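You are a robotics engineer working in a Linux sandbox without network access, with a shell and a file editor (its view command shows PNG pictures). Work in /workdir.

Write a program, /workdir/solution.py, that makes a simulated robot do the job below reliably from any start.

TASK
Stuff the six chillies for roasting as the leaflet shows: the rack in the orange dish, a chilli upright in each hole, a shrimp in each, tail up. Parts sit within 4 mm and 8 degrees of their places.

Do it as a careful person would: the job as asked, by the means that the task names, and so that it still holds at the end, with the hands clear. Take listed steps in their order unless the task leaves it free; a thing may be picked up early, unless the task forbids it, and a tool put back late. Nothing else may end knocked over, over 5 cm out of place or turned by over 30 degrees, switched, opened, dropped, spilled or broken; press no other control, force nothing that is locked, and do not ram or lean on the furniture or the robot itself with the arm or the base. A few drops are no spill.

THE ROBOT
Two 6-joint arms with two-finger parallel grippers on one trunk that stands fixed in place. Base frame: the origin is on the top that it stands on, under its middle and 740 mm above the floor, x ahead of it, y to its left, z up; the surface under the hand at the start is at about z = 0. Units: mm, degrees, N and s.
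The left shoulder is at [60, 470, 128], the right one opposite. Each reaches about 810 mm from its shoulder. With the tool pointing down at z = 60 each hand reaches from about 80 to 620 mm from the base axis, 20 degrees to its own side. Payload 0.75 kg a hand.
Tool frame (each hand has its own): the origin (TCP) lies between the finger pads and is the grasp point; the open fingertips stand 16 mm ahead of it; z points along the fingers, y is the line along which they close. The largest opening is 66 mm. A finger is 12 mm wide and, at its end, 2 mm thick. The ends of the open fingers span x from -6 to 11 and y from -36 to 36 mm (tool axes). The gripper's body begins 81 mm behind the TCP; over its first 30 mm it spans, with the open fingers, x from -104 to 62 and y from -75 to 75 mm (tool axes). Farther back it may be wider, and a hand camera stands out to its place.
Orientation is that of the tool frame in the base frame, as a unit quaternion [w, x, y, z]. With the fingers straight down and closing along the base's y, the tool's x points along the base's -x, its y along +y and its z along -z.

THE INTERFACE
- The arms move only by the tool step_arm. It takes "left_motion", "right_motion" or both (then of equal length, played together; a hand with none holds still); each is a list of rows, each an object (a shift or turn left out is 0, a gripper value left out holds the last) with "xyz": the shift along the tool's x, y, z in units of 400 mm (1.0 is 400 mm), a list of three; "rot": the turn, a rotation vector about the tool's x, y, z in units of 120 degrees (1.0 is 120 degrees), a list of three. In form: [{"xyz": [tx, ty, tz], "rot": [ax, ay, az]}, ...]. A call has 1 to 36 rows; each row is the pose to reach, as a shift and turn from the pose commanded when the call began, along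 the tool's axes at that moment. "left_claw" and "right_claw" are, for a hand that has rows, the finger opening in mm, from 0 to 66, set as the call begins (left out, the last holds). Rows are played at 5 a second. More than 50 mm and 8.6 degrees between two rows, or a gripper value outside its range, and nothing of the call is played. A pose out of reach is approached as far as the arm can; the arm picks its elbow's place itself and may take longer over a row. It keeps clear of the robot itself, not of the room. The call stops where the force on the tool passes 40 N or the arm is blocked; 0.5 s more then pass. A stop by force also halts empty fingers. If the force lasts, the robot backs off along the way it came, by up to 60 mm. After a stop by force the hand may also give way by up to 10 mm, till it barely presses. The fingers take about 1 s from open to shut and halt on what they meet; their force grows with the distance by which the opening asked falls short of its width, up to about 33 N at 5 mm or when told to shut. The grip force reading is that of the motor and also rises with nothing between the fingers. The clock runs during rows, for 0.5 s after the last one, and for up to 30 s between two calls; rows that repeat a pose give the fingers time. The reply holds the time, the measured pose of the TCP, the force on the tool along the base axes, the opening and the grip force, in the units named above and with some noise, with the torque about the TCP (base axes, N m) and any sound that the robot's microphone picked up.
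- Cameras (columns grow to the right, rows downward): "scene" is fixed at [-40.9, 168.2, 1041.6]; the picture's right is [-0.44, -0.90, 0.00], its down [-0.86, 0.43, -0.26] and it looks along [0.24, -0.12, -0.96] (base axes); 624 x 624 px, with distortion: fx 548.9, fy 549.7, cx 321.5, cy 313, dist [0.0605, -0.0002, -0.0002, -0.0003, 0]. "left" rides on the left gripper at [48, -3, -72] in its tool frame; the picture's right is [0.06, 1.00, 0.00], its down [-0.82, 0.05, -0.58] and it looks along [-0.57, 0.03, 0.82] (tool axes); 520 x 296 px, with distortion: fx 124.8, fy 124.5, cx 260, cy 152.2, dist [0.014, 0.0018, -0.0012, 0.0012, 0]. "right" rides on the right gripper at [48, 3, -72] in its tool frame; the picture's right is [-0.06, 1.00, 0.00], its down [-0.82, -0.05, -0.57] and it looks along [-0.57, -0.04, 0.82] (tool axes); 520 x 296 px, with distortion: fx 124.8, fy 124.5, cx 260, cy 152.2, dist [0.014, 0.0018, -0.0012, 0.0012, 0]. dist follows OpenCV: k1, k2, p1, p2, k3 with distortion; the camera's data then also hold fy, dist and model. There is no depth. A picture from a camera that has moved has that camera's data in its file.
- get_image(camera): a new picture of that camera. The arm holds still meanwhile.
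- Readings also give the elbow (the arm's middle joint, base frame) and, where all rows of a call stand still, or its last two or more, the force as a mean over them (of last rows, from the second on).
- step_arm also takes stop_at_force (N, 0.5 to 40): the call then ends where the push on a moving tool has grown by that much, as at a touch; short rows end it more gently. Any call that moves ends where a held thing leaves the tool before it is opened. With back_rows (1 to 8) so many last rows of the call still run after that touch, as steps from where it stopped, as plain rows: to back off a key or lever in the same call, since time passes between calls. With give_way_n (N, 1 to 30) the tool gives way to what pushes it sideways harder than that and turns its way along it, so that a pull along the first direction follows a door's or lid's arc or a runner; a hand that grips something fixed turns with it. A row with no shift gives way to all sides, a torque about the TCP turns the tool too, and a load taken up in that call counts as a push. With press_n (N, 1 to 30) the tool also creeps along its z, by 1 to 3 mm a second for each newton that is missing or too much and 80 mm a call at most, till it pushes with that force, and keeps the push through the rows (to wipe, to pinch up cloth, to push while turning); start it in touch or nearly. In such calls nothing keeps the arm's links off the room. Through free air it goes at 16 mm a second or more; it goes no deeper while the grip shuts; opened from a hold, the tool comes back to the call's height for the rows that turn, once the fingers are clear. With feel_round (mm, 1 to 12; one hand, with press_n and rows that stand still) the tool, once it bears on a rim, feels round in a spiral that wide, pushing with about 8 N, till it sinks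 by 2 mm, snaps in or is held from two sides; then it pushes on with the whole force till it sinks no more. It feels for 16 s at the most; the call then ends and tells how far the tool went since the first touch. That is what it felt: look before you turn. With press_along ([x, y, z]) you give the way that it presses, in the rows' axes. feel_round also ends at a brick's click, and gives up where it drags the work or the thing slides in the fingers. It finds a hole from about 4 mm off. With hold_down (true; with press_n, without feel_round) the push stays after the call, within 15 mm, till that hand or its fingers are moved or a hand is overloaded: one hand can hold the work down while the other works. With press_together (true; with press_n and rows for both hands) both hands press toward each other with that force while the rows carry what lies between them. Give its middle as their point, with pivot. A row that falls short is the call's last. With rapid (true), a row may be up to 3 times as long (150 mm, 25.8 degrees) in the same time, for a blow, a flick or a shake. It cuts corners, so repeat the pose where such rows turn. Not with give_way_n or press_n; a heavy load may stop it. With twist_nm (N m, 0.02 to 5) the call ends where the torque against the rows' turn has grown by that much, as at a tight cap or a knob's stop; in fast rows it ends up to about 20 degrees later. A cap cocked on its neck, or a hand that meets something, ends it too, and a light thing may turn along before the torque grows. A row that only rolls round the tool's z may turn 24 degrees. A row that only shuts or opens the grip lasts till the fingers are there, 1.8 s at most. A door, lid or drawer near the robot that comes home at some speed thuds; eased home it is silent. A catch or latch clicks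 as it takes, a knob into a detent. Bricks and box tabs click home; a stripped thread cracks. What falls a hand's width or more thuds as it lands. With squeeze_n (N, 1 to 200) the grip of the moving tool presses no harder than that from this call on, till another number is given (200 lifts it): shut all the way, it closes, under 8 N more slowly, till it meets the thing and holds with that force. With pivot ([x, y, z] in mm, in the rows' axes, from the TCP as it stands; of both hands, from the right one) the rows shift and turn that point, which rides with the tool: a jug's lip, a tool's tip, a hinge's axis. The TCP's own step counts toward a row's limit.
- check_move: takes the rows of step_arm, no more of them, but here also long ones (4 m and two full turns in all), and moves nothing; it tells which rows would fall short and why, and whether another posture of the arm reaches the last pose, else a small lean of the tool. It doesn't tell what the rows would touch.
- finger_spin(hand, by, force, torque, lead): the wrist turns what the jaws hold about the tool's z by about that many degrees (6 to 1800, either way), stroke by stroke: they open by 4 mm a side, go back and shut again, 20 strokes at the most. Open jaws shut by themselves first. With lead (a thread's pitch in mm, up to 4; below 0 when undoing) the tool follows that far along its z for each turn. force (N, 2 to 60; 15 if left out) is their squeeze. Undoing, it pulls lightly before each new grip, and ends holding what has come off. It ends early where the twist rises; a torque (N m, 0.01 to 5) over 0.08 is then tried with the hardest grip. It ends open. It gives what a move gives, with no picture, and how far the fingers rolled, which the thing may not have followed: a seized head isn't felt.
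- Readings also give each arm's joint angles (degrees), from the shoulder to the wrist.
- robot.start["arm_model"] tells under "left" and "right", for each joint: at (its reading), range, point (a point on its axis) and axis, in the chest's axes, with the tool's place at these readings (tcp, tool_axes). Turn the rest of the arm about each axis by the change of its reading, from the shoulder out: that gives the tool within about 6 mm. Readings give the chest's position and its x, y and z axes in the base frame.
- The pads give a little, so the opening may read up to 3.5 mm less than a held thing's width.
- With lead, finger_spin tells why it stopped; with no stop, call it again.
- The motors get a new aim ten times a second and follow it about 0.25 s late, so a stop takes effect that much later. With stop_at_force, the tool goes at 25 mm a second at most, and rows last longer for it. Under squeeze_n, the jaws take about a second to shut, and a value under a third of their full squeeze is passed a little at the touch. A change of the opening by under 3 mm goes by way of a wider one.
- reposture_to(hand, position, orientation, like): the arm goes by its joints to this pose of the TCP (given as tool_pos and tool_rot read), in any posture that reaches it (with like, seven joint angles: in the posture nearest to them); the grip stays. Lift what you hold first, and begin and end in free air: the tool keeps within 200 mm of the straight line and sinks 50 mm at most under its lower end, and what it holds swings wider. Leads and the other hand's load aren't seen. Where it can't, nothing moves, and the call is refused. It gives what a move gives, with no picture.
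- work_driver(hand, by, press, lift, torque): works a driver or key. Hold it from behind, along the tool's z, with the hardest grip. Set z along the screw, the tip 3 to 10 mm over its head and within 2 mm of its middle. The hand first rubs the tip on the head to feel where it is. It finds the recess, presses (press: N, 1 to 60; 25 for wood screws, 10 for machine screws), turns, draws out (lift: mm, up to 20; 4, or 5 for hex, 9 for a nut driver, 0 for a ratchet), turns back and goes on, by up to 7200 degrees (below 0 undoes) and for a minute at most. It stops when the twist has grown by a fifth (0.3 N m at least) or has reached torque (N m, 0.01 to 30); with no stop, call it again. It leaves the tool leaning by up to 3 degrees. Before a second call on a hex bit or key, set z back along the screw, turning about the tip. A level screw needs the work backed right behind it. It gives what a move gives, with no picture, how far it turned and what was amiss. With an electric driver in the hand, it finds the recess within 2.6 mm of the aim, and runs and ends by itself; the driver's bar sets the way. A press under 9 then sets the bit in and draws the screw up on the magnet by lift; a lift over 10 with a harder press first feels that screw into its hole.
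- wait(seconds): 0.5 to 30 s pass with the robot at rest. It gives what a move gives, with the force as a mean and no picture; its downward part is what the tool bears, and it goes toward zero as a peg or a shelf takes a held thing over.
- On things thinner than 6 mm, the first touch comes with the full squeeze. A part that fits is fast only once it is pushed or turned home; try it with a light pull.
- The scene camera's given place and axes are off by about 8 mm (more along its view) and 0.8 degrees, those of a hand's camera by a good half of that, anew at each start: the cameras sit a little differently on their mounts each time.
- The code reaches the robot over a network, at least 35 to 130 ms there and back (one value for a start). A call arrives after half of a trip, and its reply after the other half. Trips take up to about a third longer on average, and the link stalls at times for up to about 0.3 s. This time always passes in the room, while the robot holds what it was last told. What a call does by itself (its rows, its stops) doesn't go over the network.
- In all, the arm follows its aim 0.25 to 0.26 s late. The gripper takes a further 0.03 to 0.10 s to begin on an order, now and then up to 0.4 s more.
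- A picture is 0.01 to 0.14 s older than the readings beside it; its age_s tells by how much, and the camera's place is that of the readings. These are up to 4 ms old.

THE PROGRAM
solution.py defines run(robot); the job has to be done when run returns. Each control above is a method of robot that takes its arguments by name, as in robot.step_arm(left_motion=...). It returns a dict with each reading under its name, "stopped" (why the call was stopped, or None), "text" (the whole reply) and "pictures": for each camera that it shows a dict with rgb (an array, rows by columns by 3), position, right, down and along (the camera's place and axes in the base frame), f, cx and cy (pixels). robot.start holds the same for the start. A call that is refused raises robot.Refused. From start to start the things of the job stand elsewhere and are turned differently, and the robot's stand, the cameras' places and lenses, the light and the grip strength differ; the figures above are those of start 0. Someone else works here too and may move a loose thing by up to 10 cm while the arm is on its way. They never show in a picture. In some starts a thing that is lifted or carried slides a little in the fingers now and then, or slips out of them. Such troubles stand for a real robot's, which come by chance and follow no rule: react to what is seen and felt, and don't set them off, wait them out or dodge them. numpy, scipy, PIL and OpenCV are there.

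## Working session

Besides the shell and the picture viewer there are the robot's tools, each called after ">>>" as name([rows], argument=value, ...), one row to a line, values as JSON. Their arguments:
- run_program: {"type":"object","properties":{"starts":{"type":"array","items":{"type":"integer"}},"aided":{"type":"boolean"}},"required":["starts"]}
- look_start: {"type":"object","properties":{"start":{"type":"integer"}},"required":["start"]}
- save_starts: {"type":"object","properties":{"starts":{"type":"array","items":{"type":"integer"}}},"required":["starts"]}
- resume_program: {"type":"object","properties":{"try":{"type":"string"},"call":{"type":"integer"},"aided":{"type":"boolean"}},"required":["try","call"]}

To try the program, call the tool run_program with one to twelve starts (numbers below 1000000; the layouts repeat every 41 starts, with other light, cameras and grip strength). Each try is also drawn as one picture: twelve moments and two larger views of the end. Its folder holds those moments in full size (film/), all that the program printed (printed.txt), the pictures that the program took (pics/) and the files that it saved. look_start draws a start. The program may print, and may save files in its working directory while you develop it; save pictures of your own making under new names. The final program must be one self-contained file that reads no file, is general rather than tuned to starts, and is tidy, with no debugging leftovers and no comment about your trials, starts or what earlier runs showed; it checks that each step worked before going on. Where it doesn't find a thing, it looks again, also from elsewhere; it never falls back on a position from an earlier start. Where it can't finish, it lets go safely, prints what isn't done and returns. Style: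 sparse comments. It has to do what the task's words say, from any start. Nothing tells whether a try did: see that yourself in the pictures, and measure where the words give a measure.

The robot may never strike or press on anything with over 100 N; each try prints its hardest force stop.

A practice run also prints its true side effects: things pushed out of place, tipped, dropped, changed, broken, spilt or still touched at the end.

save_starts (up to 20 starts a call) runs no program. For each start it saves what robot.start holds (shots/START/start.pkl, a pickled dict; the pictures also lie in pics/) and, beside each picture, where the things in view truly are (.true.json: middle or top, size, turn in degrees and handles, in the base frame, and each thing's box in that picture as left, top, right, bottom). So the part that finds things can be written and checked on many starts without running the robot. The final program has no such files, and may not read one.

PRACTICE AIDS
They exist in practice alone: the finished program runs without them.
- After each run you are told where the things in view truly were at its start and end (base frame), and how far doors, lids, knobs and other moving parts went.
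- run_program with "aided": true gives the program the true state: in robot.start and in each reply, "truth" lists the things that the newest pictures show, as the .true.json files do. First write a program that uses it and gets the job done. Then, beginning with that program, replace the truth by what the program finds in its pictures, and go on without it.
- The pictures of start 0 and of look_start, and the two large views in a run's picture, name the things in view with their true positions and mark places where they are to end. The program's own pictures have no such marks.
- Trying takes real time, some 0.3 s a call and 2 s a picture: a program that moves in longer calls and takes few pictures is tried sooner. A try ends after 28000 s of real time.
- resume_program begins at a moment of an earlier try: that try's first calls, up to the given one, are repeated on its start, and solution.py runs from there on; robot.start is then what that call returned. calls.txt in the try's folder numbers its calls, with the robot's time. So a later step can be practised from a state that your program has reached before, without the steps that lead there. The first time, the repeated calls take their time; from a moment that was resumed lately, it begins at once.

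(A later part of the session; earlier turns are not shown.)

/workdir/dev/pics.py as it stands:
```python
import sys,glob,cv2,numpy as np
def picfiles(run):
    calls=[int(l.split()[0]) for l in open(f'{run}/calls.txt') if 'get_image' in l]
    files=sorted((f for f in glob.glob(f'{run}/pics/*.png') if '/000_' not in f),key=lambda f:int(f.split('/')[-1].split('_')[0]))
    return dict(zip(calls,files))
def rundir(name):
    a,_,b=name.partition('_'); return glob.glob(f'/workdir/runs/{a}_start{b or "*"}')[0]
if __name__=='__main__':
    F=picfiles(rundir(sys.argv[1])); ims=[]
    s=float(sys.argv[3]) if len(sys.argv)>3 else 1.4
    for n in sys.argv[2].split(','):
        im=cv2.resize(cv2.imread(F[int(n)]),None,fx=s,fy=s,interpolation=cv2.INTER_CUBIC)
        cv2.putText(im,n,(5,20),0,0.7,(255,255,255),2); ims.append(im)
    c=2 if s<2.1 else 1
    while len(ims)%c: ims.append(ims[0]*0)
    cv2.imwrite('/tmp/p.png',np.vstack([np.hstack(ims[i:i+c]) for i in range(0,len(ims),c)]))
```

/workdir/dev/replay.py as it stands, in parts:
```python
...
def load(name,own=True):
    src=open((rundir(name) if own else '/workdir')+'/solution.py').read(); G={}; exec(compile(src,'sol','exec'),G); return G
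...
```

```bash
cd /workdir; ls runs/021_start17 runs/021_start17/film | head -30 | tr '\n' ' '; echo; sed -n '/fill shrimp/,$p' runs/021_start17/trace.txt | grep -E "fill|plan_fetch|best_stop|stands shrimp|crooked (chilli|shrimp) True|turn|straighten|lay_down|lift_out|held False" | cut -c1-170
```

```text
runs/021_start17: calls.txt film film.png log.pkl marks.pkl pics printed.txt snaps.pkl solution.py trace.txt  runs/021_start17/film: 00_0s.png 01_61s.png 02_106s.png 03_182s.png 04_257s.png 05_408s.png 06_567s.png 07_838s.png 08_987s.png 09_1219s.png 10_1425s.png 11_1690s.png 
 312   581s fill shrimp 0
 312   581s   plan_fetch Plan(-17,right,<shrimp None [ 253.9 -299.4   16.2]>) 1.2s
 323   603s   best_stop Stop(score=-9.078538521569712, hole=0, spin=0, drop=18)
 336   628s  stands shrimp [259.  147.8  70.2] err [-2.   2.8  0.2] tilt 10.7/15 yaw 18/16.0 posture [-10.6   1.5  14.2] [ 0.2 11.7  0.7]
 336   628s  crooked shrimp True [-10.6   1.5  14.2] [ 0.2 11.7  0.7]
 336   628s  turn <shrimp 0 [259.  147.8  70.2]>
 354   670s  stands shrimp [262.2 141.9  69.9] err [-1.8  2.9  1.9] tilt 7.8/9 yaw 13/13.0 posture [-4.6  6.3  9.6] [3.  5.6 0.4]
 354   670s  crooked shrimp True [-4.6  6.3  9.6] [3.  5.6 0.4]
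 354   670s  turn <shrimp 0 [262.2 141.9  69.9]>
 372   703s  stands shrimp [264.2 136.7  69.8] err [-1.8  2.7  2.8] tilt 8.5/9 yaw 4/4.0 posture [0.4 8.5 0.1] [4.8 0.3 0.3]
 372   703s  crooked chilli True [ 1.6  2.9 -0.1] [0.3 0.7 1.9]
 372   703s  straighten <chilli 0 [241.7 135.7  49.9]>
 386   732s  stands shrimp [263.5 138.7  70.5] err [-1.5  2.7  2.5] tilt 7.7/9 yaw 2/2.0 posture [-3.4  6.9 -1.1] [4.3 2.4 1. ]
 386   732s fill shrimp 1
 386   732s   plan_fetch Plan(-19,right,<shrimp None [ 179.7 -292.    16.3]>) 0.9s
 396   751s   best_stop Stop(score=np.float64(-7.098135987092686), hole=1, spin=0, drop=15)
 413   782s  stands shrimp [266.5  83.2  69. ] err [-2.5  3.2 -0. ] tilt 9.1/10 yaw 2/0.0 posture [-6.4  6.4 -1.8] [ 3.8  3.9 -0.5]
 413   782s  crooked shrimp True [-6.4  6.4 -1.8] [ 3.8  3.9 -0.5]
 413   782s  turn <shrimp 1 [266.5  83.2  69. ]>
 432   820s  stands shrimp [267.8  77.7  70. ] err [-2.2  2.7  3. ] tilt 7.8/9 yaw 1/1.0 posture [ 1.5  7.7 -2.3] [ 4.8 -1.7  0.5]
 432   820s  crooked chilli True [ 2.6  3.1 -0. ] [0.5 0.4 1.9]
 432   820s  straighten <chilli 1 [245.5  78.3  49.9]>
 449   852s  stands shrimp [266.5  80.9  67.7] err [-2.5  1.9 -1.3] tilt 8.4/9 yaw 0/-1.0 posture [-4.7  6.9 -3.1] [ 3.7  1.6 -1.8]
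 449   852s  crooked shrimp True [-4.7  6.9 -3.1] [ 3.7  1.6 -1.8]
 449   852s  turn <shrimp 1 [266.5  80.9  67.7]>
 465   882s  stands shrimp [266.9  81.   67.7] err [-3.1  3.   0.7] tilt 7.0/12 yaw 8/4.0 posture [-0.6  6.9  4.5] [ 4.1  1.6 -1.8]
 465   882s  crooked shrimp True [-0.6  6.9  4.5] [ 4.1  1.6 -1.8]
 465   882s  turn <shrimp 1 [266.9  81.   67.7]>
 483   916s  stands shrimp [268.1  81.5  67.3] err [-2.9  1.5  1.3] tilt 10.3/15 yaw 1/-1.0 posture [-3.4  9.8 -2. ] [ 5.4  2.  -2.2]
 483   916s  crooked chilli True [-1.9  5.  -0.1] [0.7 1.6 2. ]
 483   916s fill shrimp 2
 483   916s   plan_fetch Plan(-18,right,<shrimp None [ 265.8 -184.1   16.3]>) 1.1s
 493   937s   best_stop Stop(score=np.float64(-6.5306853036496015), hole=2, spin=0, drop=15)
 505   963s  stands shrimp [266.7  31.4  71.6] err [-3.3  1.4 -0.4] tilt 13.3/15 yaw 7/7.0 posture [-13.1  -2.6   3.4] [0.8 9.1 2.1]
 505   963s  crooked shrimp True [-13.1  -2.6   3.4] [0.8 9.1 2.1]
 505   963s  turn <shrimp 2 [266.7  31.4  71.6]>
 524  1006s  stands shrimp [271.8  23.4  66.8] err [-3.2  2.4 -2.2] tilt 16.8/17 yaw -11/-11.0 posture [-13.8   9.7 -13.8] [ 5.3  0.7 -2.7]
 524  1006s  crooked shrimp True [-13.8   9.7 -13.8] [ 5.3  0.7 -2.7]
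 524  1006s  turn <shrimp 2 [271.8  23.4  66.8]>
 545  1041s  stands shrimp [271.5  24.6  66.5] err [-4.5  2.6  1.5] tilt 10.5/16 yaw 4/2.0 posture [-2.6 10.2  0.5] [ 5.2  1.9 -3. ]
 545  1041s  crooked chilli True [-1.   6.  -0.5] [0.6 1.  1.5]
 545  1041s  straighten <chilli 2 [249.1  22.2  49.5]>
 561  1070s  stands shrimp [271.4  24.3  64.5] err [-2.6  2.3 -2.5] tilt 11.6/13 yaw 2/2.0 posture [-4.  10.9 -1.3] [ 5.   1.7 -5. ]
 561  1070s  crooked chilli True [-2.4  2.9 -0.1] [0.6 0.4 0.3]
 561  1070s  straighten <chilli 2 [249.1  21.6  48.3]>
 579  1101s  stands shrimp [271.4  22.8  64. ] err [-3.6  2.8 -3. ] tilt 11.2/12 yaw 2/2.0 posture [-2.1 11.  -1.5] [ 4.9  0.2 -5.5]
 579  1101s  crooked chilli True [1.3 2.9 0. ] [0.6 0.  0.8]
 579  1101s fill shrimp 3
 579  1101s   plan_fetch Plan(-62,right,<shrimp None [ 117.9 -169.1   16.5]>) 1.3s
 588  1121s   best_stop Stop(score=-46.0, hole=5, spin=220, drop=15)
 605  1160s  stands shrimp [200.4  26.   75.5] err [-3.6  2.   0.5] tilt 15.0/15 yaw 42/41.0 posture [ -17.9   -8.  -140.3] [-28.1  -7.9   6. ]
 605  1160s  lift_out <shrimp 5 [200.4  26.   75.5]> 3
 613  1180s   best_stop Stop(score=0.0, hole=3, spin=0, drop=2)
 615  1185s    held False [166.6 130.  125.4] err [-1.4  2.   2.4] tilt 3.5/3 yaw -176/179.0 n23,q0.52,1mm,4d n34,q0.56,11mm,10d
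 630  1208s  stands shrimp [160.7 129.9  68.8] err [-3.3  1.9  0.8] tilt 7.1/7 yaw -176/-176.0 posture [-0.2  7.1  0.3] [ 4.9 -0.2 -0.7]
 630  1208s  crooked chilli True [-1.6  1.6 -0. ] [ 0.7 -0.3  0.9]
 630  1208s  straighten <chilli 3 [182.8 131.4  48.9]>
 645  1235s  stands shrimp [161.9 134.6  68.6] err [-2.1  2.6  0.6] tilt 8.2/10 yaw -177/-175.0 posture [ 6.7  4.8 -0.6] [ 3.4 -4.9 -0.9]
 645  1235s  crooked shrimp True [ 6.7  4.8 -0.6] [ 3.4 -4.9 -0.9]
 645  1235s  turn <shrimp 3 [161.9 134.6  68.6]>
 661  1264s  stands shrimp [161.  135.1  66.3] err [-2.   3.1  0.3] tilt 11.6/15 yaw -177/-175.0 posture [ 8.5  7.8 -1.2] [ 4.3 -5.3 -3.2]
 661  1264s  crooked shrimp True [ 8.5  7.8 -1.2] [ 4.3 -5.3 -3.2]
 661  1264s  turn <shrimp 3 [161.  135.1  66.3]>
 678  1299s  stands shrimp [160.1 135.8  67.4] err [-3.9  0.8  1.4] tilt 11.2/13 yaw 171/169.0 posture [  2.3  11.  -12.4] [ 5.1 -6.1 -2.1]
 678  1299s  crooked shrimp True [  2.3  11.  -12.4] [ 5.1 -6.1 -2.1]
 678  1299s  turn <shrimp 3 [160.1 135.8  67.4]>
 695  1329s  stands shrimp [159.3 129.8  67. ] err [-2.7  1.8  1. ] tilt 11.9/13 yaw -177/-178.0 posture [-2.1 11.7 -0.4] [ 6.3 -0.1 -2.5]
 695  1329s  crooked chilli True [-2.1  6.   0.5] [ 0.8 -1.   1.2]
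 695  1329s fill shrimp 4
 695  1329s   plan_fetch Plan(-50,right,<shrimp None [ 192.2 -176.3   16.1]>) 0.6s
 704  1346s   best_stop Stop(score=np.float64(-31.038130424516993), hole=4, spin=190, drop=15)
 721  1377s  stands shrimp [206.1  85.7  71.1] err [-2.9  2.7  1.1] tilt 10.7/14 yaw 14/13.0 posture [   1.3   15.8 -168.5] [-37.5 -10.1   1.6]
 721  1377s  crooked shrimp True [   1.3   15.8 -168.5] [-37.5 -10.1   1.6]
 721  1377s  turn <shrimp 4 [206.1  85.7  71.1]>
 739  1425s  stands shrimp [164.2  78.9  67.5] err [-3.8  1.9  0.5] tilt 9.0/11 yaw 172/172.0 posture [  3.1   8.5 -11.6] [ 4.8 -6.  -2. ]
 739  1425s  crooked shrimp True [  3.1   8.5 -11.6] [ 4.8 -6.  -2. ]
 739  1425s  turn <shrimp 4 [164.2  78.9  67.5]>
 759  1458s  stands shrimp [163.8  73.1  66.2] err [-2.2  3.1  0.2] tilt 10.4/14 yaw -177/-176.0 posture [-0.6 10.4 -0.6] [ 5.5 -0.3 -3.3]
 759  1458s  crooked chilli True [-2.2  4.7  0.3] [ 0.7 -0.6  1.2]
 759  1458s  straighten <chilli 4 [186.5  74.8  49.2]>
 773  1485s  stands shrimp [164.8  74.3  67. ] err [-3.2  2.3 -0. ] tilt 9.2/11 yaw -175/-174.0 posture [2.2 8.9 1.3] [ 4.4 -1.5 -2.5]
 773  1485s fill shrimp 5
 773  1485s   plan_fetch Plan(-85,right,<shrimp None [ 106.8 -285.2   16.2]>) 0.0s
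 782  1502s   best_stop Stop(score=np.float64(-inf), hole=5, spin=230, drop=21)
 782  1502s   lay_down right 5
 782  1502s     best_stop Stop(score=np.float64(-32.516659452410416), hole=5, spin=180, drop=12)
 782  1502s     best_stop Stop(score=np.float64(-31.760302571075727), hole=5, spin=220, drop=12)
 782  1502s     best_stop Stop(score=np.float64(-31.976729443273676), hole=5, spin=220, drop=12)
 782  1502s     best_stop Stop(score=np.float64(-31.554185491293268), hole=5, spin=230, drop=12)
 782  1502s     best_stop Stop(score=np.float64(-30.939565437162223), hole=5, spin=230, drop=12)
 782  1502s     best_stop Stop(score=np.float64(-inf), hole=5, spin=270, drop=12)
 782  1502s     best_stop Stop(score=np.float64(-inf), hole=5, spin=350, drop=12)
 782  1502s     best_stop Stop(score=np.float64(-34.26079363999535), hole=5, spin=260, drop=12)
 782  1502s     best_stop Stop(score=np.float64(-33.44783278110194), hole=5, spin=260, drop=12)
 782  1502s     best_stop Stop(score=np.float64(-29.47585732376065), hole=5, spin=270, drop=12)
 782  1502s     best_stop Stop(score=np.float64(-31.71602268468157), hole=5, spin=180, drop=12)
 782  1502s     best_stop Stop(score=np.float64(-32.04704311057041), hole=5, spin=180, drop=12)
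 782  1502s     best_stop Stop(score=np.float64(-32.47531101795151), hole=5, spin=230, drop=12)
 782  1502s     best_stop Stop(score=np.float64(-31.85330249032338), hole=5, spin=230, drop=12)
 782  1502s     best_stop Stop(score=np.float64(-31.508890930437694), hole=5, spin=230, drop=12)
 782  1502s     best_stop Stop(score=-inf, hole=5, spin=350, drop=12)
 782  1502s     best_stop Stop(score=-inf, hole=5, spin=350, drop=12)
 782  1502s     best_stop Stop(score=np.float64(-34.08080117563422), hole=5, spin=340, drop=12)
 782  1502s     best_stop Stop(score=np.float64(-28.312413245627347), hole=5, spin=340, drop=12)
 782  1502s     best_stop Stop(score=np.float64(-22.86250861992456), hole=5, spin=0, drop=12)
 788  1522s   plan_fetch Plan(-32,left,<shrimp None [ 230.2 -199.    16.3]>) 2.1s
 801  1550s   held False [ 228.8 -197.8   53.3] err [-3.2  1.2 -0.7] tilt 90.8/94 yaw 31/34.0 n26,q0.58,1mm,1d n27,q1.00,9mm,6d
 801  1550s   best_stop Stop(score=np.float64(-25.88677124421183), hole=5, spin=0, drop=15)
 803  1556s    held False [171.5  18.  116.9] err [-3.5 -2.   1.9] tilt 1.4/6 yaw -176/-177.0 n26,q0.65,1mm,2d n27,q0.93,9mm,7d
 807  1560s   best_stop Stop(score=np.float64(-33.0024660328439), hole=5, spin=340, drop=15)
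 822  1582s  stands shrimp [166.6  19.5  69.2] err [-3.4  1.5  1.2] tilt 9.6/11 yaw 166/165.0 posture [ -3.6   9.  -17.4] [ 6.4 -3.7 -0.3]
 822  1582s  crooked shrimp True [ -3.6   9.  -17.4] [ 6.4 -3.7 -0.3]
 822  1582s  turn <shrimp 5 [166.6  19.5  69.2]>
 842  1618s  stands shrimp [165.1  17.2  68.4] err [-2.9  2.2  2.4] tilt 10.9/12 yaw -176/-175.0 posture [-0.3 10.9  0.7] [ 8.  -1.4 -1.1]
 842  1618s  crooked chilli True [-0.4  5.7 -0. ] [ 2.1 -1.   2.1]
 842  1618s  straighten <chilli 5 [189.   18.4  50.1]>
 856  1648s  stands shrimp [167.8  20.8  68.3] err [-3.2  2.8  0.3] tilt 8.1/9 yaw -178/-177.0 posture [ 3.6  7.2 -2.4] [ 5.  -4.8 -1.2]
 856  1648s  crooked chilli True [1.6 1.5 0.1] [ 0.4 -0.4  0.5]
 856  1648s  straighten <chilli 5 [190.7  17.9  48.5]>
 876  1684s  stands shrimp [167.6  20.1  69.2] err [-3.4  3.1  1.2] tilt 7.5/8 yaw -177/-177.0 posture [ 3.   6.9 -0.8] [ 5.3 -4.1 -0.3]
```

View /workdir/runs/021_start17/film.png

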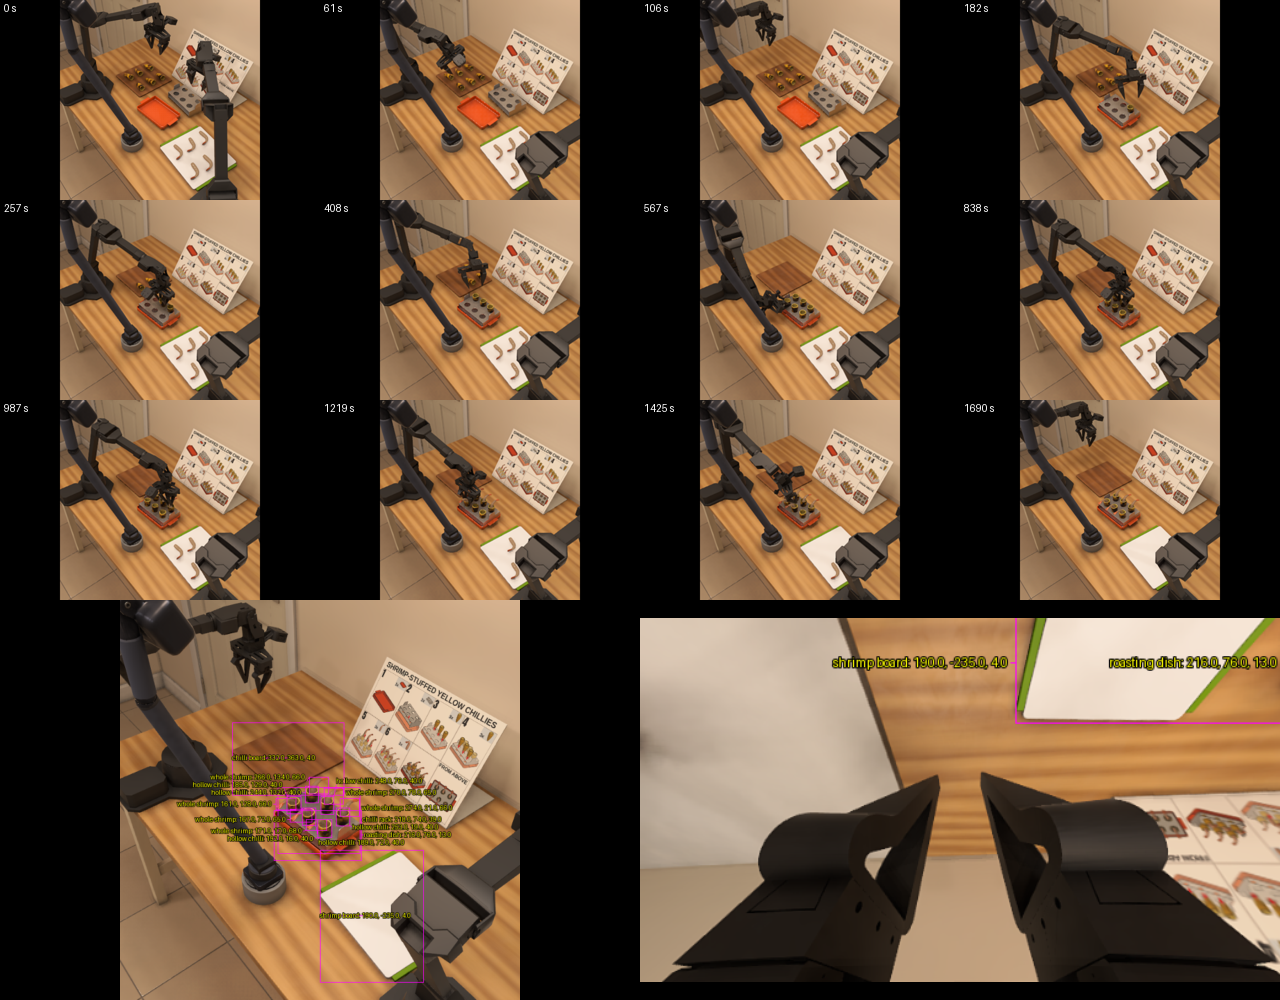

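```bash
cd /workdir; cat > dev/hist.py <<'E'
import sys,pickle,numpy as np
sys.path.insert(0,'/workdir/dev')
from pics import rundir
def series(name):
    L=pickle.load(open(rundir(name)+'/log.pkl','rb')); rack=None; out={}
    for i,(n,k,d) in enumerate(L):
        if n!='get_image' or not d.get('truth'): continue
        T=d['truth']; r=[t for t in T if t['name']=='chilli rack']
        if r: rack=r[0]
        if rack is None or abs(rack['centre'][2]-39)>1: continue
        a=np.radians(rack['yaw']); X=np.array([np.cos(a),np.sin(a)]); X*=np.sign(-X[1]); Y=np.array([-X[1],X[0]])
        for t in T:
            c=np.array(t['centre']); p=c[:2]-rack['centre'][:2]; x,y=p@X,p@Y
            if t['name'][0] in 'hw' and abs(x)<95 and abs(y)<75 and 30<c[2]<80 and t['tilt']<30:
                if t['name'][0]=='h': h=int(np.argmin([np.hypot(x-hx,y-hy) for hy in(29,-29) for hx in(-57,0,57)]))
                else:
                    w=np.radians(t['yaw']); q=p-22*np.array([np.cos(w),np.sin(w)]); h=int(np.argmin([np.hypot(q@X-hx,q@Y-hy) for hy in(29,-29) for hx in(-57,0,57)]))
                s=1 if h<3 else -1
                spin=(t['yaw']-np.degrees(np.arctan2(*(s*Y)[::-1]))+180)%360-180
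                out.setdefault((h,t['name'][0]),[]).append((i,d['t'],t['tilt'],spin,s*y-29,x-(-57,0,57)[h%3],c[2],t.get('foot_top_z')))
    return out
if __name__=='__main__':
  for name in sys.argv[1:]:
    S=series(name); print(name)
    for key in sorted(S):
        last=None; o=[]
        for i,t,tilt,spin,out,side,z,ft in S[key]:
            cur=(tilt,round(spin)) if key[1]=='w' else (tilt,)
            if cur!=last: o.append(f'{i}:{tilt}'+(f'/{spin:.0f}/z{z:.0f}' if key[1]=='w' else ''))
            last=cur
        print(' ',key[0],key[1],' '.join(o[-16:]))
E
python3 dev/hist.py 021_17 021_51 021_5
```

```text
Traceback (most recent call last):
  File "/workdir/dev/hist.py", line 24, in <module>
    S=series(name); print(name)
  File "/workdir/dev/hist.py", line 20, in series
    out.setdefault((h,t['name'][0]),[]).append((i,d['t'],t['tilt'],spin,s*y-29,x-(-57,0,57)[h%3],c[2],t.get('foot_top_z')))
                                                  ~^^^^^
KeyError: 't'
```

```bash
cd /workdir; ls; wc -l src/*.py dev/*; cat dev/build.sh; cat src/kin.py src/arm.py
```

```text
__pycache__
dev
pics
runs
shots
solution.py
src
start0
v
      183 src/arm.py
      294 src/bench.py
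      112 src/food.py
      488 src/job.py
      149 src/kin.py
      101 src/plan.py
       79 src/room.py
      125 src/shapes.py
      233 src/vision.py
      232 src/world.py
    92297 dev/005_start0.pkl
    27939 dev/005_start3.pkl
    88807 dev/005_start38.pkl
    43157 dev/005_start9.pkl
       55 dev/aid.py
       72 dev/ba.py
   244143 dev/ba2.pkl
       76 dev/ba2.py
       10 dev/ba2_state.pkl
       12 dev/brief.py
        2 dev/build.sh
      414 dev/cal.pkl
       33 dev/e1.py
       17 dev/e10.py
       23 dev/e11.py
       21 dev/e12.py
       40 dev/e2.py
       33 dev/e3.py
       25 dev/e4.py
       53 dev/e5.py
       42 dev/e6.py
       13 dev/e7.py
       61 dev/e8.py
       50 dev/e9.py
      986 dev/errG.pkl
       29 dev/errfit.py
       36 dev/errmodel.py
       49 dev/explore_base.py
       39 dev/feas.py
       15 dev/finger.pkl
       70 dev/fingerfit.py
       11 dev/fric.py
       35 dev/held.py
       34 dev/held2.py
       31 dev/hist.py
      129 dev/hooks.py
       13 dev/layouts.py
      749 dev/leaf.pkl
       33 dev/lib.py
       27 dev/lib2.py
       18 dev/mock.py
       11 dev/mont.py
       16 dev/pics.py
       36 dev/replay.py
       21 dev/snap.py
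       10 dev/steps.py
        6 dev/sub.py
       11 dev/t.py
       27 dev/t1.py
       24 dev/t2.py
       31 dev/t3.py
       29 dev/t4.py
       25 dev/t5.py
       27 dev/t6.py
       41 dev/t7.py
       16 dev/u1.py
       35 dev/u2.py
       34 dev/u3.py
       20 dev/u4.py
        9 dev/u5.py
       11 dev/u6.py
       14 dev/u7.py
       27 dev/u8.py
        9 dev/v0.py
       14 dev/v1.py
       18 dev/v2.py
       26 dev/v3.py
       11 dev/v4.py
   502254 total
#!/bin/bash
cd /workdir; (cd src; cat kin.py arm.py room.py vision.py shapes.py world.py food.py plan.py bench.py job.py) > solution.py; [ $# -gt 0 ] && cat "$@" >> solution.py; python3 -m py_compile solution.py
from collections import namedtuple
from copy import copy
from dataclasses import dataclass
from functools import cached_property, partial
from itertools import chain, product

import cv2
import numpy as np
from scipy import ndimage
from scipy.spatial.distance import cdist
from scipy.spatial.transform import Rotation

UP = np.array([0.0, 0.0, 1.0])


# ---------------------------------------------------------------- geometry

def unit(v):
    v = np.asarray(v, float)
    return v / np.linalg.norm(v, axis=-1, keepdims=True)


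def rot(vec_deg):
    return cv2.Rodrigues(np.radians(np.asarray(vec_deg, float)))[0]


def rotvec(R):
    return Rotation.from_matrix(R).as_rotvec(degrees=True)


def pose(R=None, p=(0, 0, 0)):
    T = np.eye(4)
    if R is not None:
        T[:3, :3] = R
    T[:3, 3] = p
    return T


def inv(T):
    return pose(T[:3, :3].T, -T[:3, :3].T @ T[:3, 3])


def apply(T, pts):
    return np.asarray(pts, float) @ T[:3, :3].T + T[:3, 3]


def shifted(T, d):
    return pose(T[:3, :3], T[:3, 3] + d)


def heading(deg):
    return np.array([np.cos(np.radians(deg)), np.sin(np.radians(deg)), 0.0])


def bearing(v):
    return float(np.degrees(np.arctan2(v[1], v[0])))


def wrap(deg, period=360.0):
    return (deg + period / 2) % period - period / 2


def angle(a, b):
    return float(np.degrees(np.arccos(np.clip(unit(a) @ unit(b), -1, 1))))


def flat_pose(x, y, yaw, z=0.0):
    return pose(rot([0, 0, yaw]), [x, y, z])


def tool_axes(head, lean):
    """Fingers down, the tool's x along `head`, the fingers swung toward it by `lean`."""
    return rot([0, 0, head]) @ rot([0, -lean, 0]) @ np.diag([1.0, -1.0, -1.0])


def blend(A, B, s):
    turn = rotvec(A[:3, :3].T @ B[:3, :3])
    return pose(A[:3, :3] @ rot(turn * s), A[:3, 3] + (B[:3, 3] - A[:3, 3]) * s)


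def gap(A, B):
    return np.linalg.norm(A[:3, 3] - B[:3, 3]), np.linalg.norm(rotvec(A[:3, :3].T @ B[:3, :3]))


# -------------------------------------------------------------- kinematics

UPPER, FORE, HAND, KINK = 305.9, 300.0, 199.7, 11.31
LIMITS = np.array([[-175, 175], [-104, 70], [2, 178], [-175, 175], [-105, 126], [-175, 175]], float)
FLANGE = np.array([[0, 0, 1], [0, 1, 0], [-1, 0, 0]], float)


class Chain:
    def __init__(self, side):
        s = 1.0 if side == "left" else -1.0
        self.shoulder = np.array([60.0, 470.0 * s, 128.0])
        self.signs = np.array([-s, 1, 1, -s, 1, -s])

    def frames(self, q):
        a = np.asarray(q, float) * self.signs
        R1 = rot([0, 0, a[0]])
        elbow = self.shoulder + R1 @ rot([0, a[1] + KINK, 0]) @ [0, 0, UPPER]
        R3 = R1 @ rot([0, a[1] + a[2] - 90, 0])
        wrist = elbow + R3[:, 0] * FORE
        R6 = R3 @ rot([a[3], 0, 0]) @ rot([0, a[4], 0]) @ rot([a[5], 0, 0])
        return elbow, wrist, pose(R6 @ FLANGE, wrist + R6[:, 0] * HAND)

    def forward(self, q):
        return self.frames(q)[2]

    def axes(self, q):
        """Each joint's axis and a point on it."""
        a = np.asarray(q, float) * self.signs
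        elbow, wrist, T = self.frames(q)
        R1 = rot([0, 0, a[0]])
        R4 = R1 @ rot([0, a[1] + a[2] - 90, 0]) @ rot([a[3], 0, 0])
        ways = np.array([UP, R1[:, 1], R1[:, 1], R4[:, 0], R4[:, 1], T[:3, 2]]) * self.signs[:, None]
        return ways, np.array([self.shoulder, self.shoulder, elbow, wrist, wrist, wrist])

    def weight(self, q, load=0.0):
        """The torque on each joint, in N m, of the arm's own weight and of a load in kg."""
        ways, points = self.axes(q)
        elbow, wrist, T = self.frames(q)
        places = np.array([(self.shoulder + elbow) / 2, (elbow + wrist) / 2, wrist, apply(T, [-10, 0, -115]), apply(T, [4, 0, 15])])
        carried = np.array([0.8, 0.35, 0.45, 0.75, load]) * (np.arange(6)[:, None] <= [1, 2, 2, 5, 5])
        lever = np.einsum("jm,jmk->jk", carried, places[None] - points[:, None])
        return (lever[:, 0] * ways[:, 1] - lever[:, 1] * ways[:, 0]) * 0.0098

    def nearest(self, T, q):
        """The joint angles near q that give this pose."""
        q = np.array(q, float)
        for _ in range(3):
            ways, points = self.axes(q)
            now = self.forward(q)
            J = np.vstack([np.radians(np.cross(ways, now[:3, 3] - points)).T, 3 * ways.T])
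            miss = np.r_[T[:3, 3] - now[:3, 3], 3 * rotvec(T[:3, :3] @ now[:3, :3].T)]
            q += np.linalg.solve(J.T @ J + 0.01 * np.eye(6), J.T @ miss)
        return q

    def solve(self, T):
        w = T[:3, 3] - T[:3, 2] * HAND - self.shoulder
        d = np.linalg.norm(w)
        if not 120 < d < UPPER + FORE - 8:
            return None
        bend = np.degrees(np.arccos((d * d - UPPER ** 2 - FORE ** 2) / (2 * UPPER * FORE)))
        inner = np.degrees(np.arccos((d * d + UPPER ** 2 - FORE ** 2) / (2 * d * UPPER)))
        a = [bearing(w), np.degrees(np.arccos(w[2] / d)) - inner - KINK, bend + KINK]
        M = (rot([0, 0, a[0]]) @ rot([0, a[1] + a[2] - 90, 0])).T @ T[:3, :3] @ FLANGE.T
        wrist = np.degrees([np.arctan2(M[1, 0], -M[2, 0]), np.arccos(np.clip(M[0, 0], -1, 1)), np.arctan2(M[0, 1], M[0, 2])])
        return np.r_[a, wrist] * self.signs if wrist[1] > 8 else None


# -------------------------------------------------------------------- arms

ROW_MM, ROW_DEG = 42.0, 7.5


class Lag:
    """How far each joint rests from its command: sag and friction, learnt on the way."""

    def __init__(self):
        self.gain = np.array([[0, 0, 0.15, 0], [0, -0.13, 0.25, 0.08], [0, -0.13, 0.22, 0.07],
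                              [0, -0.7, 0.15, 0], [0, -0.5, 0.18, 0], [0, 0, 0.22, 0]], float)
        spread = np.array([[0.2, 0, 0.08, 0], [0.3, 0.05, 0.15, 0.03], [0.3, 0.05, 0.15, 0.03],
                           [0.3, 0.4, 0.08, 0], [0.3, 0.4, 0.08, 0], [0.3, 0, 0.1, 0]])
        self.cov = np.array([np.diag(s ** 2) for s in spread])

    @staticmethod
    def terms(load, way):
        return np.stack([np.ones(6), load, way, way * np.abs(load)], 1)

    def predict(self, load, way):
        return (self.terms(load, way) * self.gain).sum(1)

    def learn(self, load, way, seen, moved):
        f = self.terms(load, way)
        self.cov[:, 0, 0] += 0.04 ** 2
        stuck = (seen - self.predict(load, way)) * way > 0
        for j in np.flatnonzero(moved | stuck):
            k = self.cov[j] @ f[j] / (f[j] @ self.cov[j] @ f[j] + 0.15 ** 2)
            self.gain[j] += k * np.clip(seen[j] - f[j] @ self.gain[j], -0.8, 0.8)
            self.cov[j] -= np.outer(k, f[j] @ self.cov[j])


MOUNTS = {"left": pose(rot([-28.08, -26.41, 83.61]), [47.5, -2.85, -71.05]),
          "right": pose(rot([-26.85, -28.52, 90.22]), [47.45, 2.75, -71.75])}

# What the readings don't know: joint zeros, the foot's place and tilt, flex, the camera's seat.
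ZEROS, FOOT, TILT, FLEX, SEAT = slice(0, 6), slice(6, 9), slice(9, 11), slice(11, 15), slice(15, 21)
ERROR_SPREAD = np.array([1.5, 1, 1, 4, 1.5, 3.5, 3, 3, 1.2, 0.4, 0.4, 0.04, 0.06, 0.35, 0.35, 0.3, 0.3, 0.3, 3, 3, 6])


def twist(x):
    return pose(rot(x[:3]), x[3:6])


def turn_columns(C, ways, points):
    """The camera's motion, in its own axes, per degree of turn about these lines."""
    return np.vstack([(ways @ C[:3, :3]).T, np.radians(np.cross(ways, C[:3, 3] - points) @ C[:3, :3]).T])


def shift_columns(C):
    return np.vstack([np.zeros((3, 3)), C[:3, :3].T])


class Arm:
    """Joint angles are the motors' readings; poses are true ones, as far as `error` is known."""

    def __init__(self, robot, side):
        self.robot, self.side, self.chain = robot, side, Chain(side)
        self.error = np.zeros(21)
        self.lag = Lag()
        self.held, self.load = None, 0.0
        self.take(robot.start)
        self.forget_command()

    def take(self, reply):
        side = self.side
        self.reply = reply
        read = pose(Rotation.from_quat(np.roll(reply[side + "_tool_rot"], -1)).as_matrix(), reply[side + "_tool_pos"])
        self.q = self.chain.nearest(read, np.delete(reply[side + "_joint angles"], 2))
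        self.opening, self.force = reply[side + "_opening"], np.array(reply[side + "_force"])

    def forget_command(self):
        self.way = np.zeros(6)
        self.command = self.chain.forward(self.q + self.lag.predict(self.chain.weight(self.q, self.load), self.way))

    def foot(self, error):
        R, ground = rot(np.r_[error[TILT], 0]), self.chain.shoulder * [1, 1, 0]
        return pose(R, ground + error[FOOT] - R @ ground)

    def bent(self, q, error):
        return q + error[ZEROS] + np.r_[0, error[FLEX], 0] * self.chain.weight(q)

    def tool(self, q, error=None):
        error = self.error if error is None else error
        return self.foot(error) @ self.chain.forward(self.bent(q, error))

    @property
    def T(self):
        return self.tool(self.q)

    @property
    def mount(self):
        return MOUNTS[self.side] @ twist(self.error[SEAT])

    def camera(self, q, error):
        """The camera's pose, and how it moves with each entry of `error`."""
        C = self.tool(q, error) @ MOUNTS[self.side] @ twist(error[SEAT])
        F = self.foot(error)
        ways, points = self.chain.axes(self.bent(q, error))
        joints = turn_columns(C, ways @ F[:3, :3].T, apply(F, points))
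        tilt = turn_columns(C, np.eye(3)[:2], self.chain.shoulder * [1, 1, 0])
        return C, np.hstack([joints, shift_columns(C), tilt, (joints * self.chain.weight(q))[:, 1:5], np.eye(6)])

    def solve(self, T, margin=6.0):
        """Readings that give this pose, with the wrist bent the usual way; None if there are none."""
        q = self.chain.solve(inv(self.foot(self.error)) @ T)
        if q is None:
            return None
        q = 2 * q - self.bent(q, self.error)
        return q if np.all(q > LIMITS[:, 0] + margin) and np.all(q < LIMITS[:, 1] - margin) else None

    def play(self, poses, **options):
        rows = []
        for P in poses:
            D = inv(self.command) @ P
            rows.append({"xyz": (D[:3, 3] / 400).tolist(), "rot": (rotvec(D[:3, :3]) / 120).tolist()})
        self.take(self.robot.step_arm(**{self.side + "_motion": rows}, **options))
        self.command = poses[-1]
        if self.reply["stopped"]:
            self.forget_command()
        return not self.reply["stopped"]

    def follow(self, path, free=True, rest=1, **options):
        """Go through these joint angles, leading each joint by its lag. False if the arm was stopped."""
        begin, last, way = self.q, self.q, self.way
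        before, poses = self.chain.nearest(self.command, self.q), []
        for q in path:
            going = np.abs(q - last) > 0.06
            way, last = np.where(going, np.sign(q - last), way), np.where(going, q, last)
            aim = q + self.lag.predict(self.chain.weight(q, self.load), way)
            if len(path) == 1 and np.abs(q - begin).max() < 2:
                onward = np.where(way == self.way, before + 1.2 * (q - begin), aim)
                aim = np.where(going, onward, before)
            poses += self.rows_between(before, aim)
            before = aim
        poses += poses[-1:] * rest
        for i in range(0, len(poses), 36):
            if not self.play(poses[i:i + 36], **options):
                return False
        self.way = way
        if free:
            self.lag.learn(self.chain.weight(self.q, self.load), way, before - self.q, (self.q - begin) * way > 0.1)
        return True

    def rows_between(self, a, b):
        n = max(1, int(np.ceil(np.abs(b - a).max() / 9)))
        while True:
            poses = [self.chain.forward(a + (b - a) * i / n) for i in range(n + 1)]
            worst = np.max([np.divide(gap(A, B), (ROW_MM, ROW_DEG)) for A, B in zip(poses, poses[1:])])
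            if worst <= 1:
                return poses[1:]
            n = max(n + 1, int(n * worst))

    def line(self, T, step=15.0, start=None):
        """Joint angles along a straight line to T; None if a part of it is out of reach."""
        start = self.T if start is None else start
        mm, deg = gap(start, T)
        n = int(max(1, np.ceil(mm / step), np.ceil(deg / 6)))
        path = [self.solve(blend(start, T, (i + 1) / n), 1.0) for i in range(n)]
        return None if any(q is None for q in path) else path

    def settle(self, T, within=1.5, point=(0, 0, 0)):
        """Close in on a pose, judged at a point of the tool. The outer joints, which stick least, make up small misses."""
        def miss():
            now = self.T
            return np.r_[apply(T, point) - apply(now, point), rotvec(T[:3, :3] @ now[:3, :3].T)]

        for slack in (1, 1, 1.2, 1.6, 2, 2.4):
            mm, deg = np.linalg.norm(miss().reshape(2, 3), axis=1)
            if mm < slack * within and deg < slack * 1.5 or mm > 2.5 and self.force @ unit(miss()[:3]) < -12:
                break
            ways, points = self.chain.axes(self.q)
            J = np.vstack([np.radians(np.cross(ways, apply(self.T, point) - points)).T, ways.T])
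            J = J * ([1, 1, 1, 1, 1, 1] if mm > 4 or deg > 1.5 else [0, 0, 1, 1, 1, 1])
            if not self.follow([self.q + np.linalg.solve(J.T @ J + 0.05 * np.eye(6), J.T @ miss())]):
                return False
        return True

    def grip(self, opening, squeeze=200, rows=4):
        self.play([self.command] * rows, squeeze_n=squeeze, **{self.side + "_claw": opening})
        return self.opening
```

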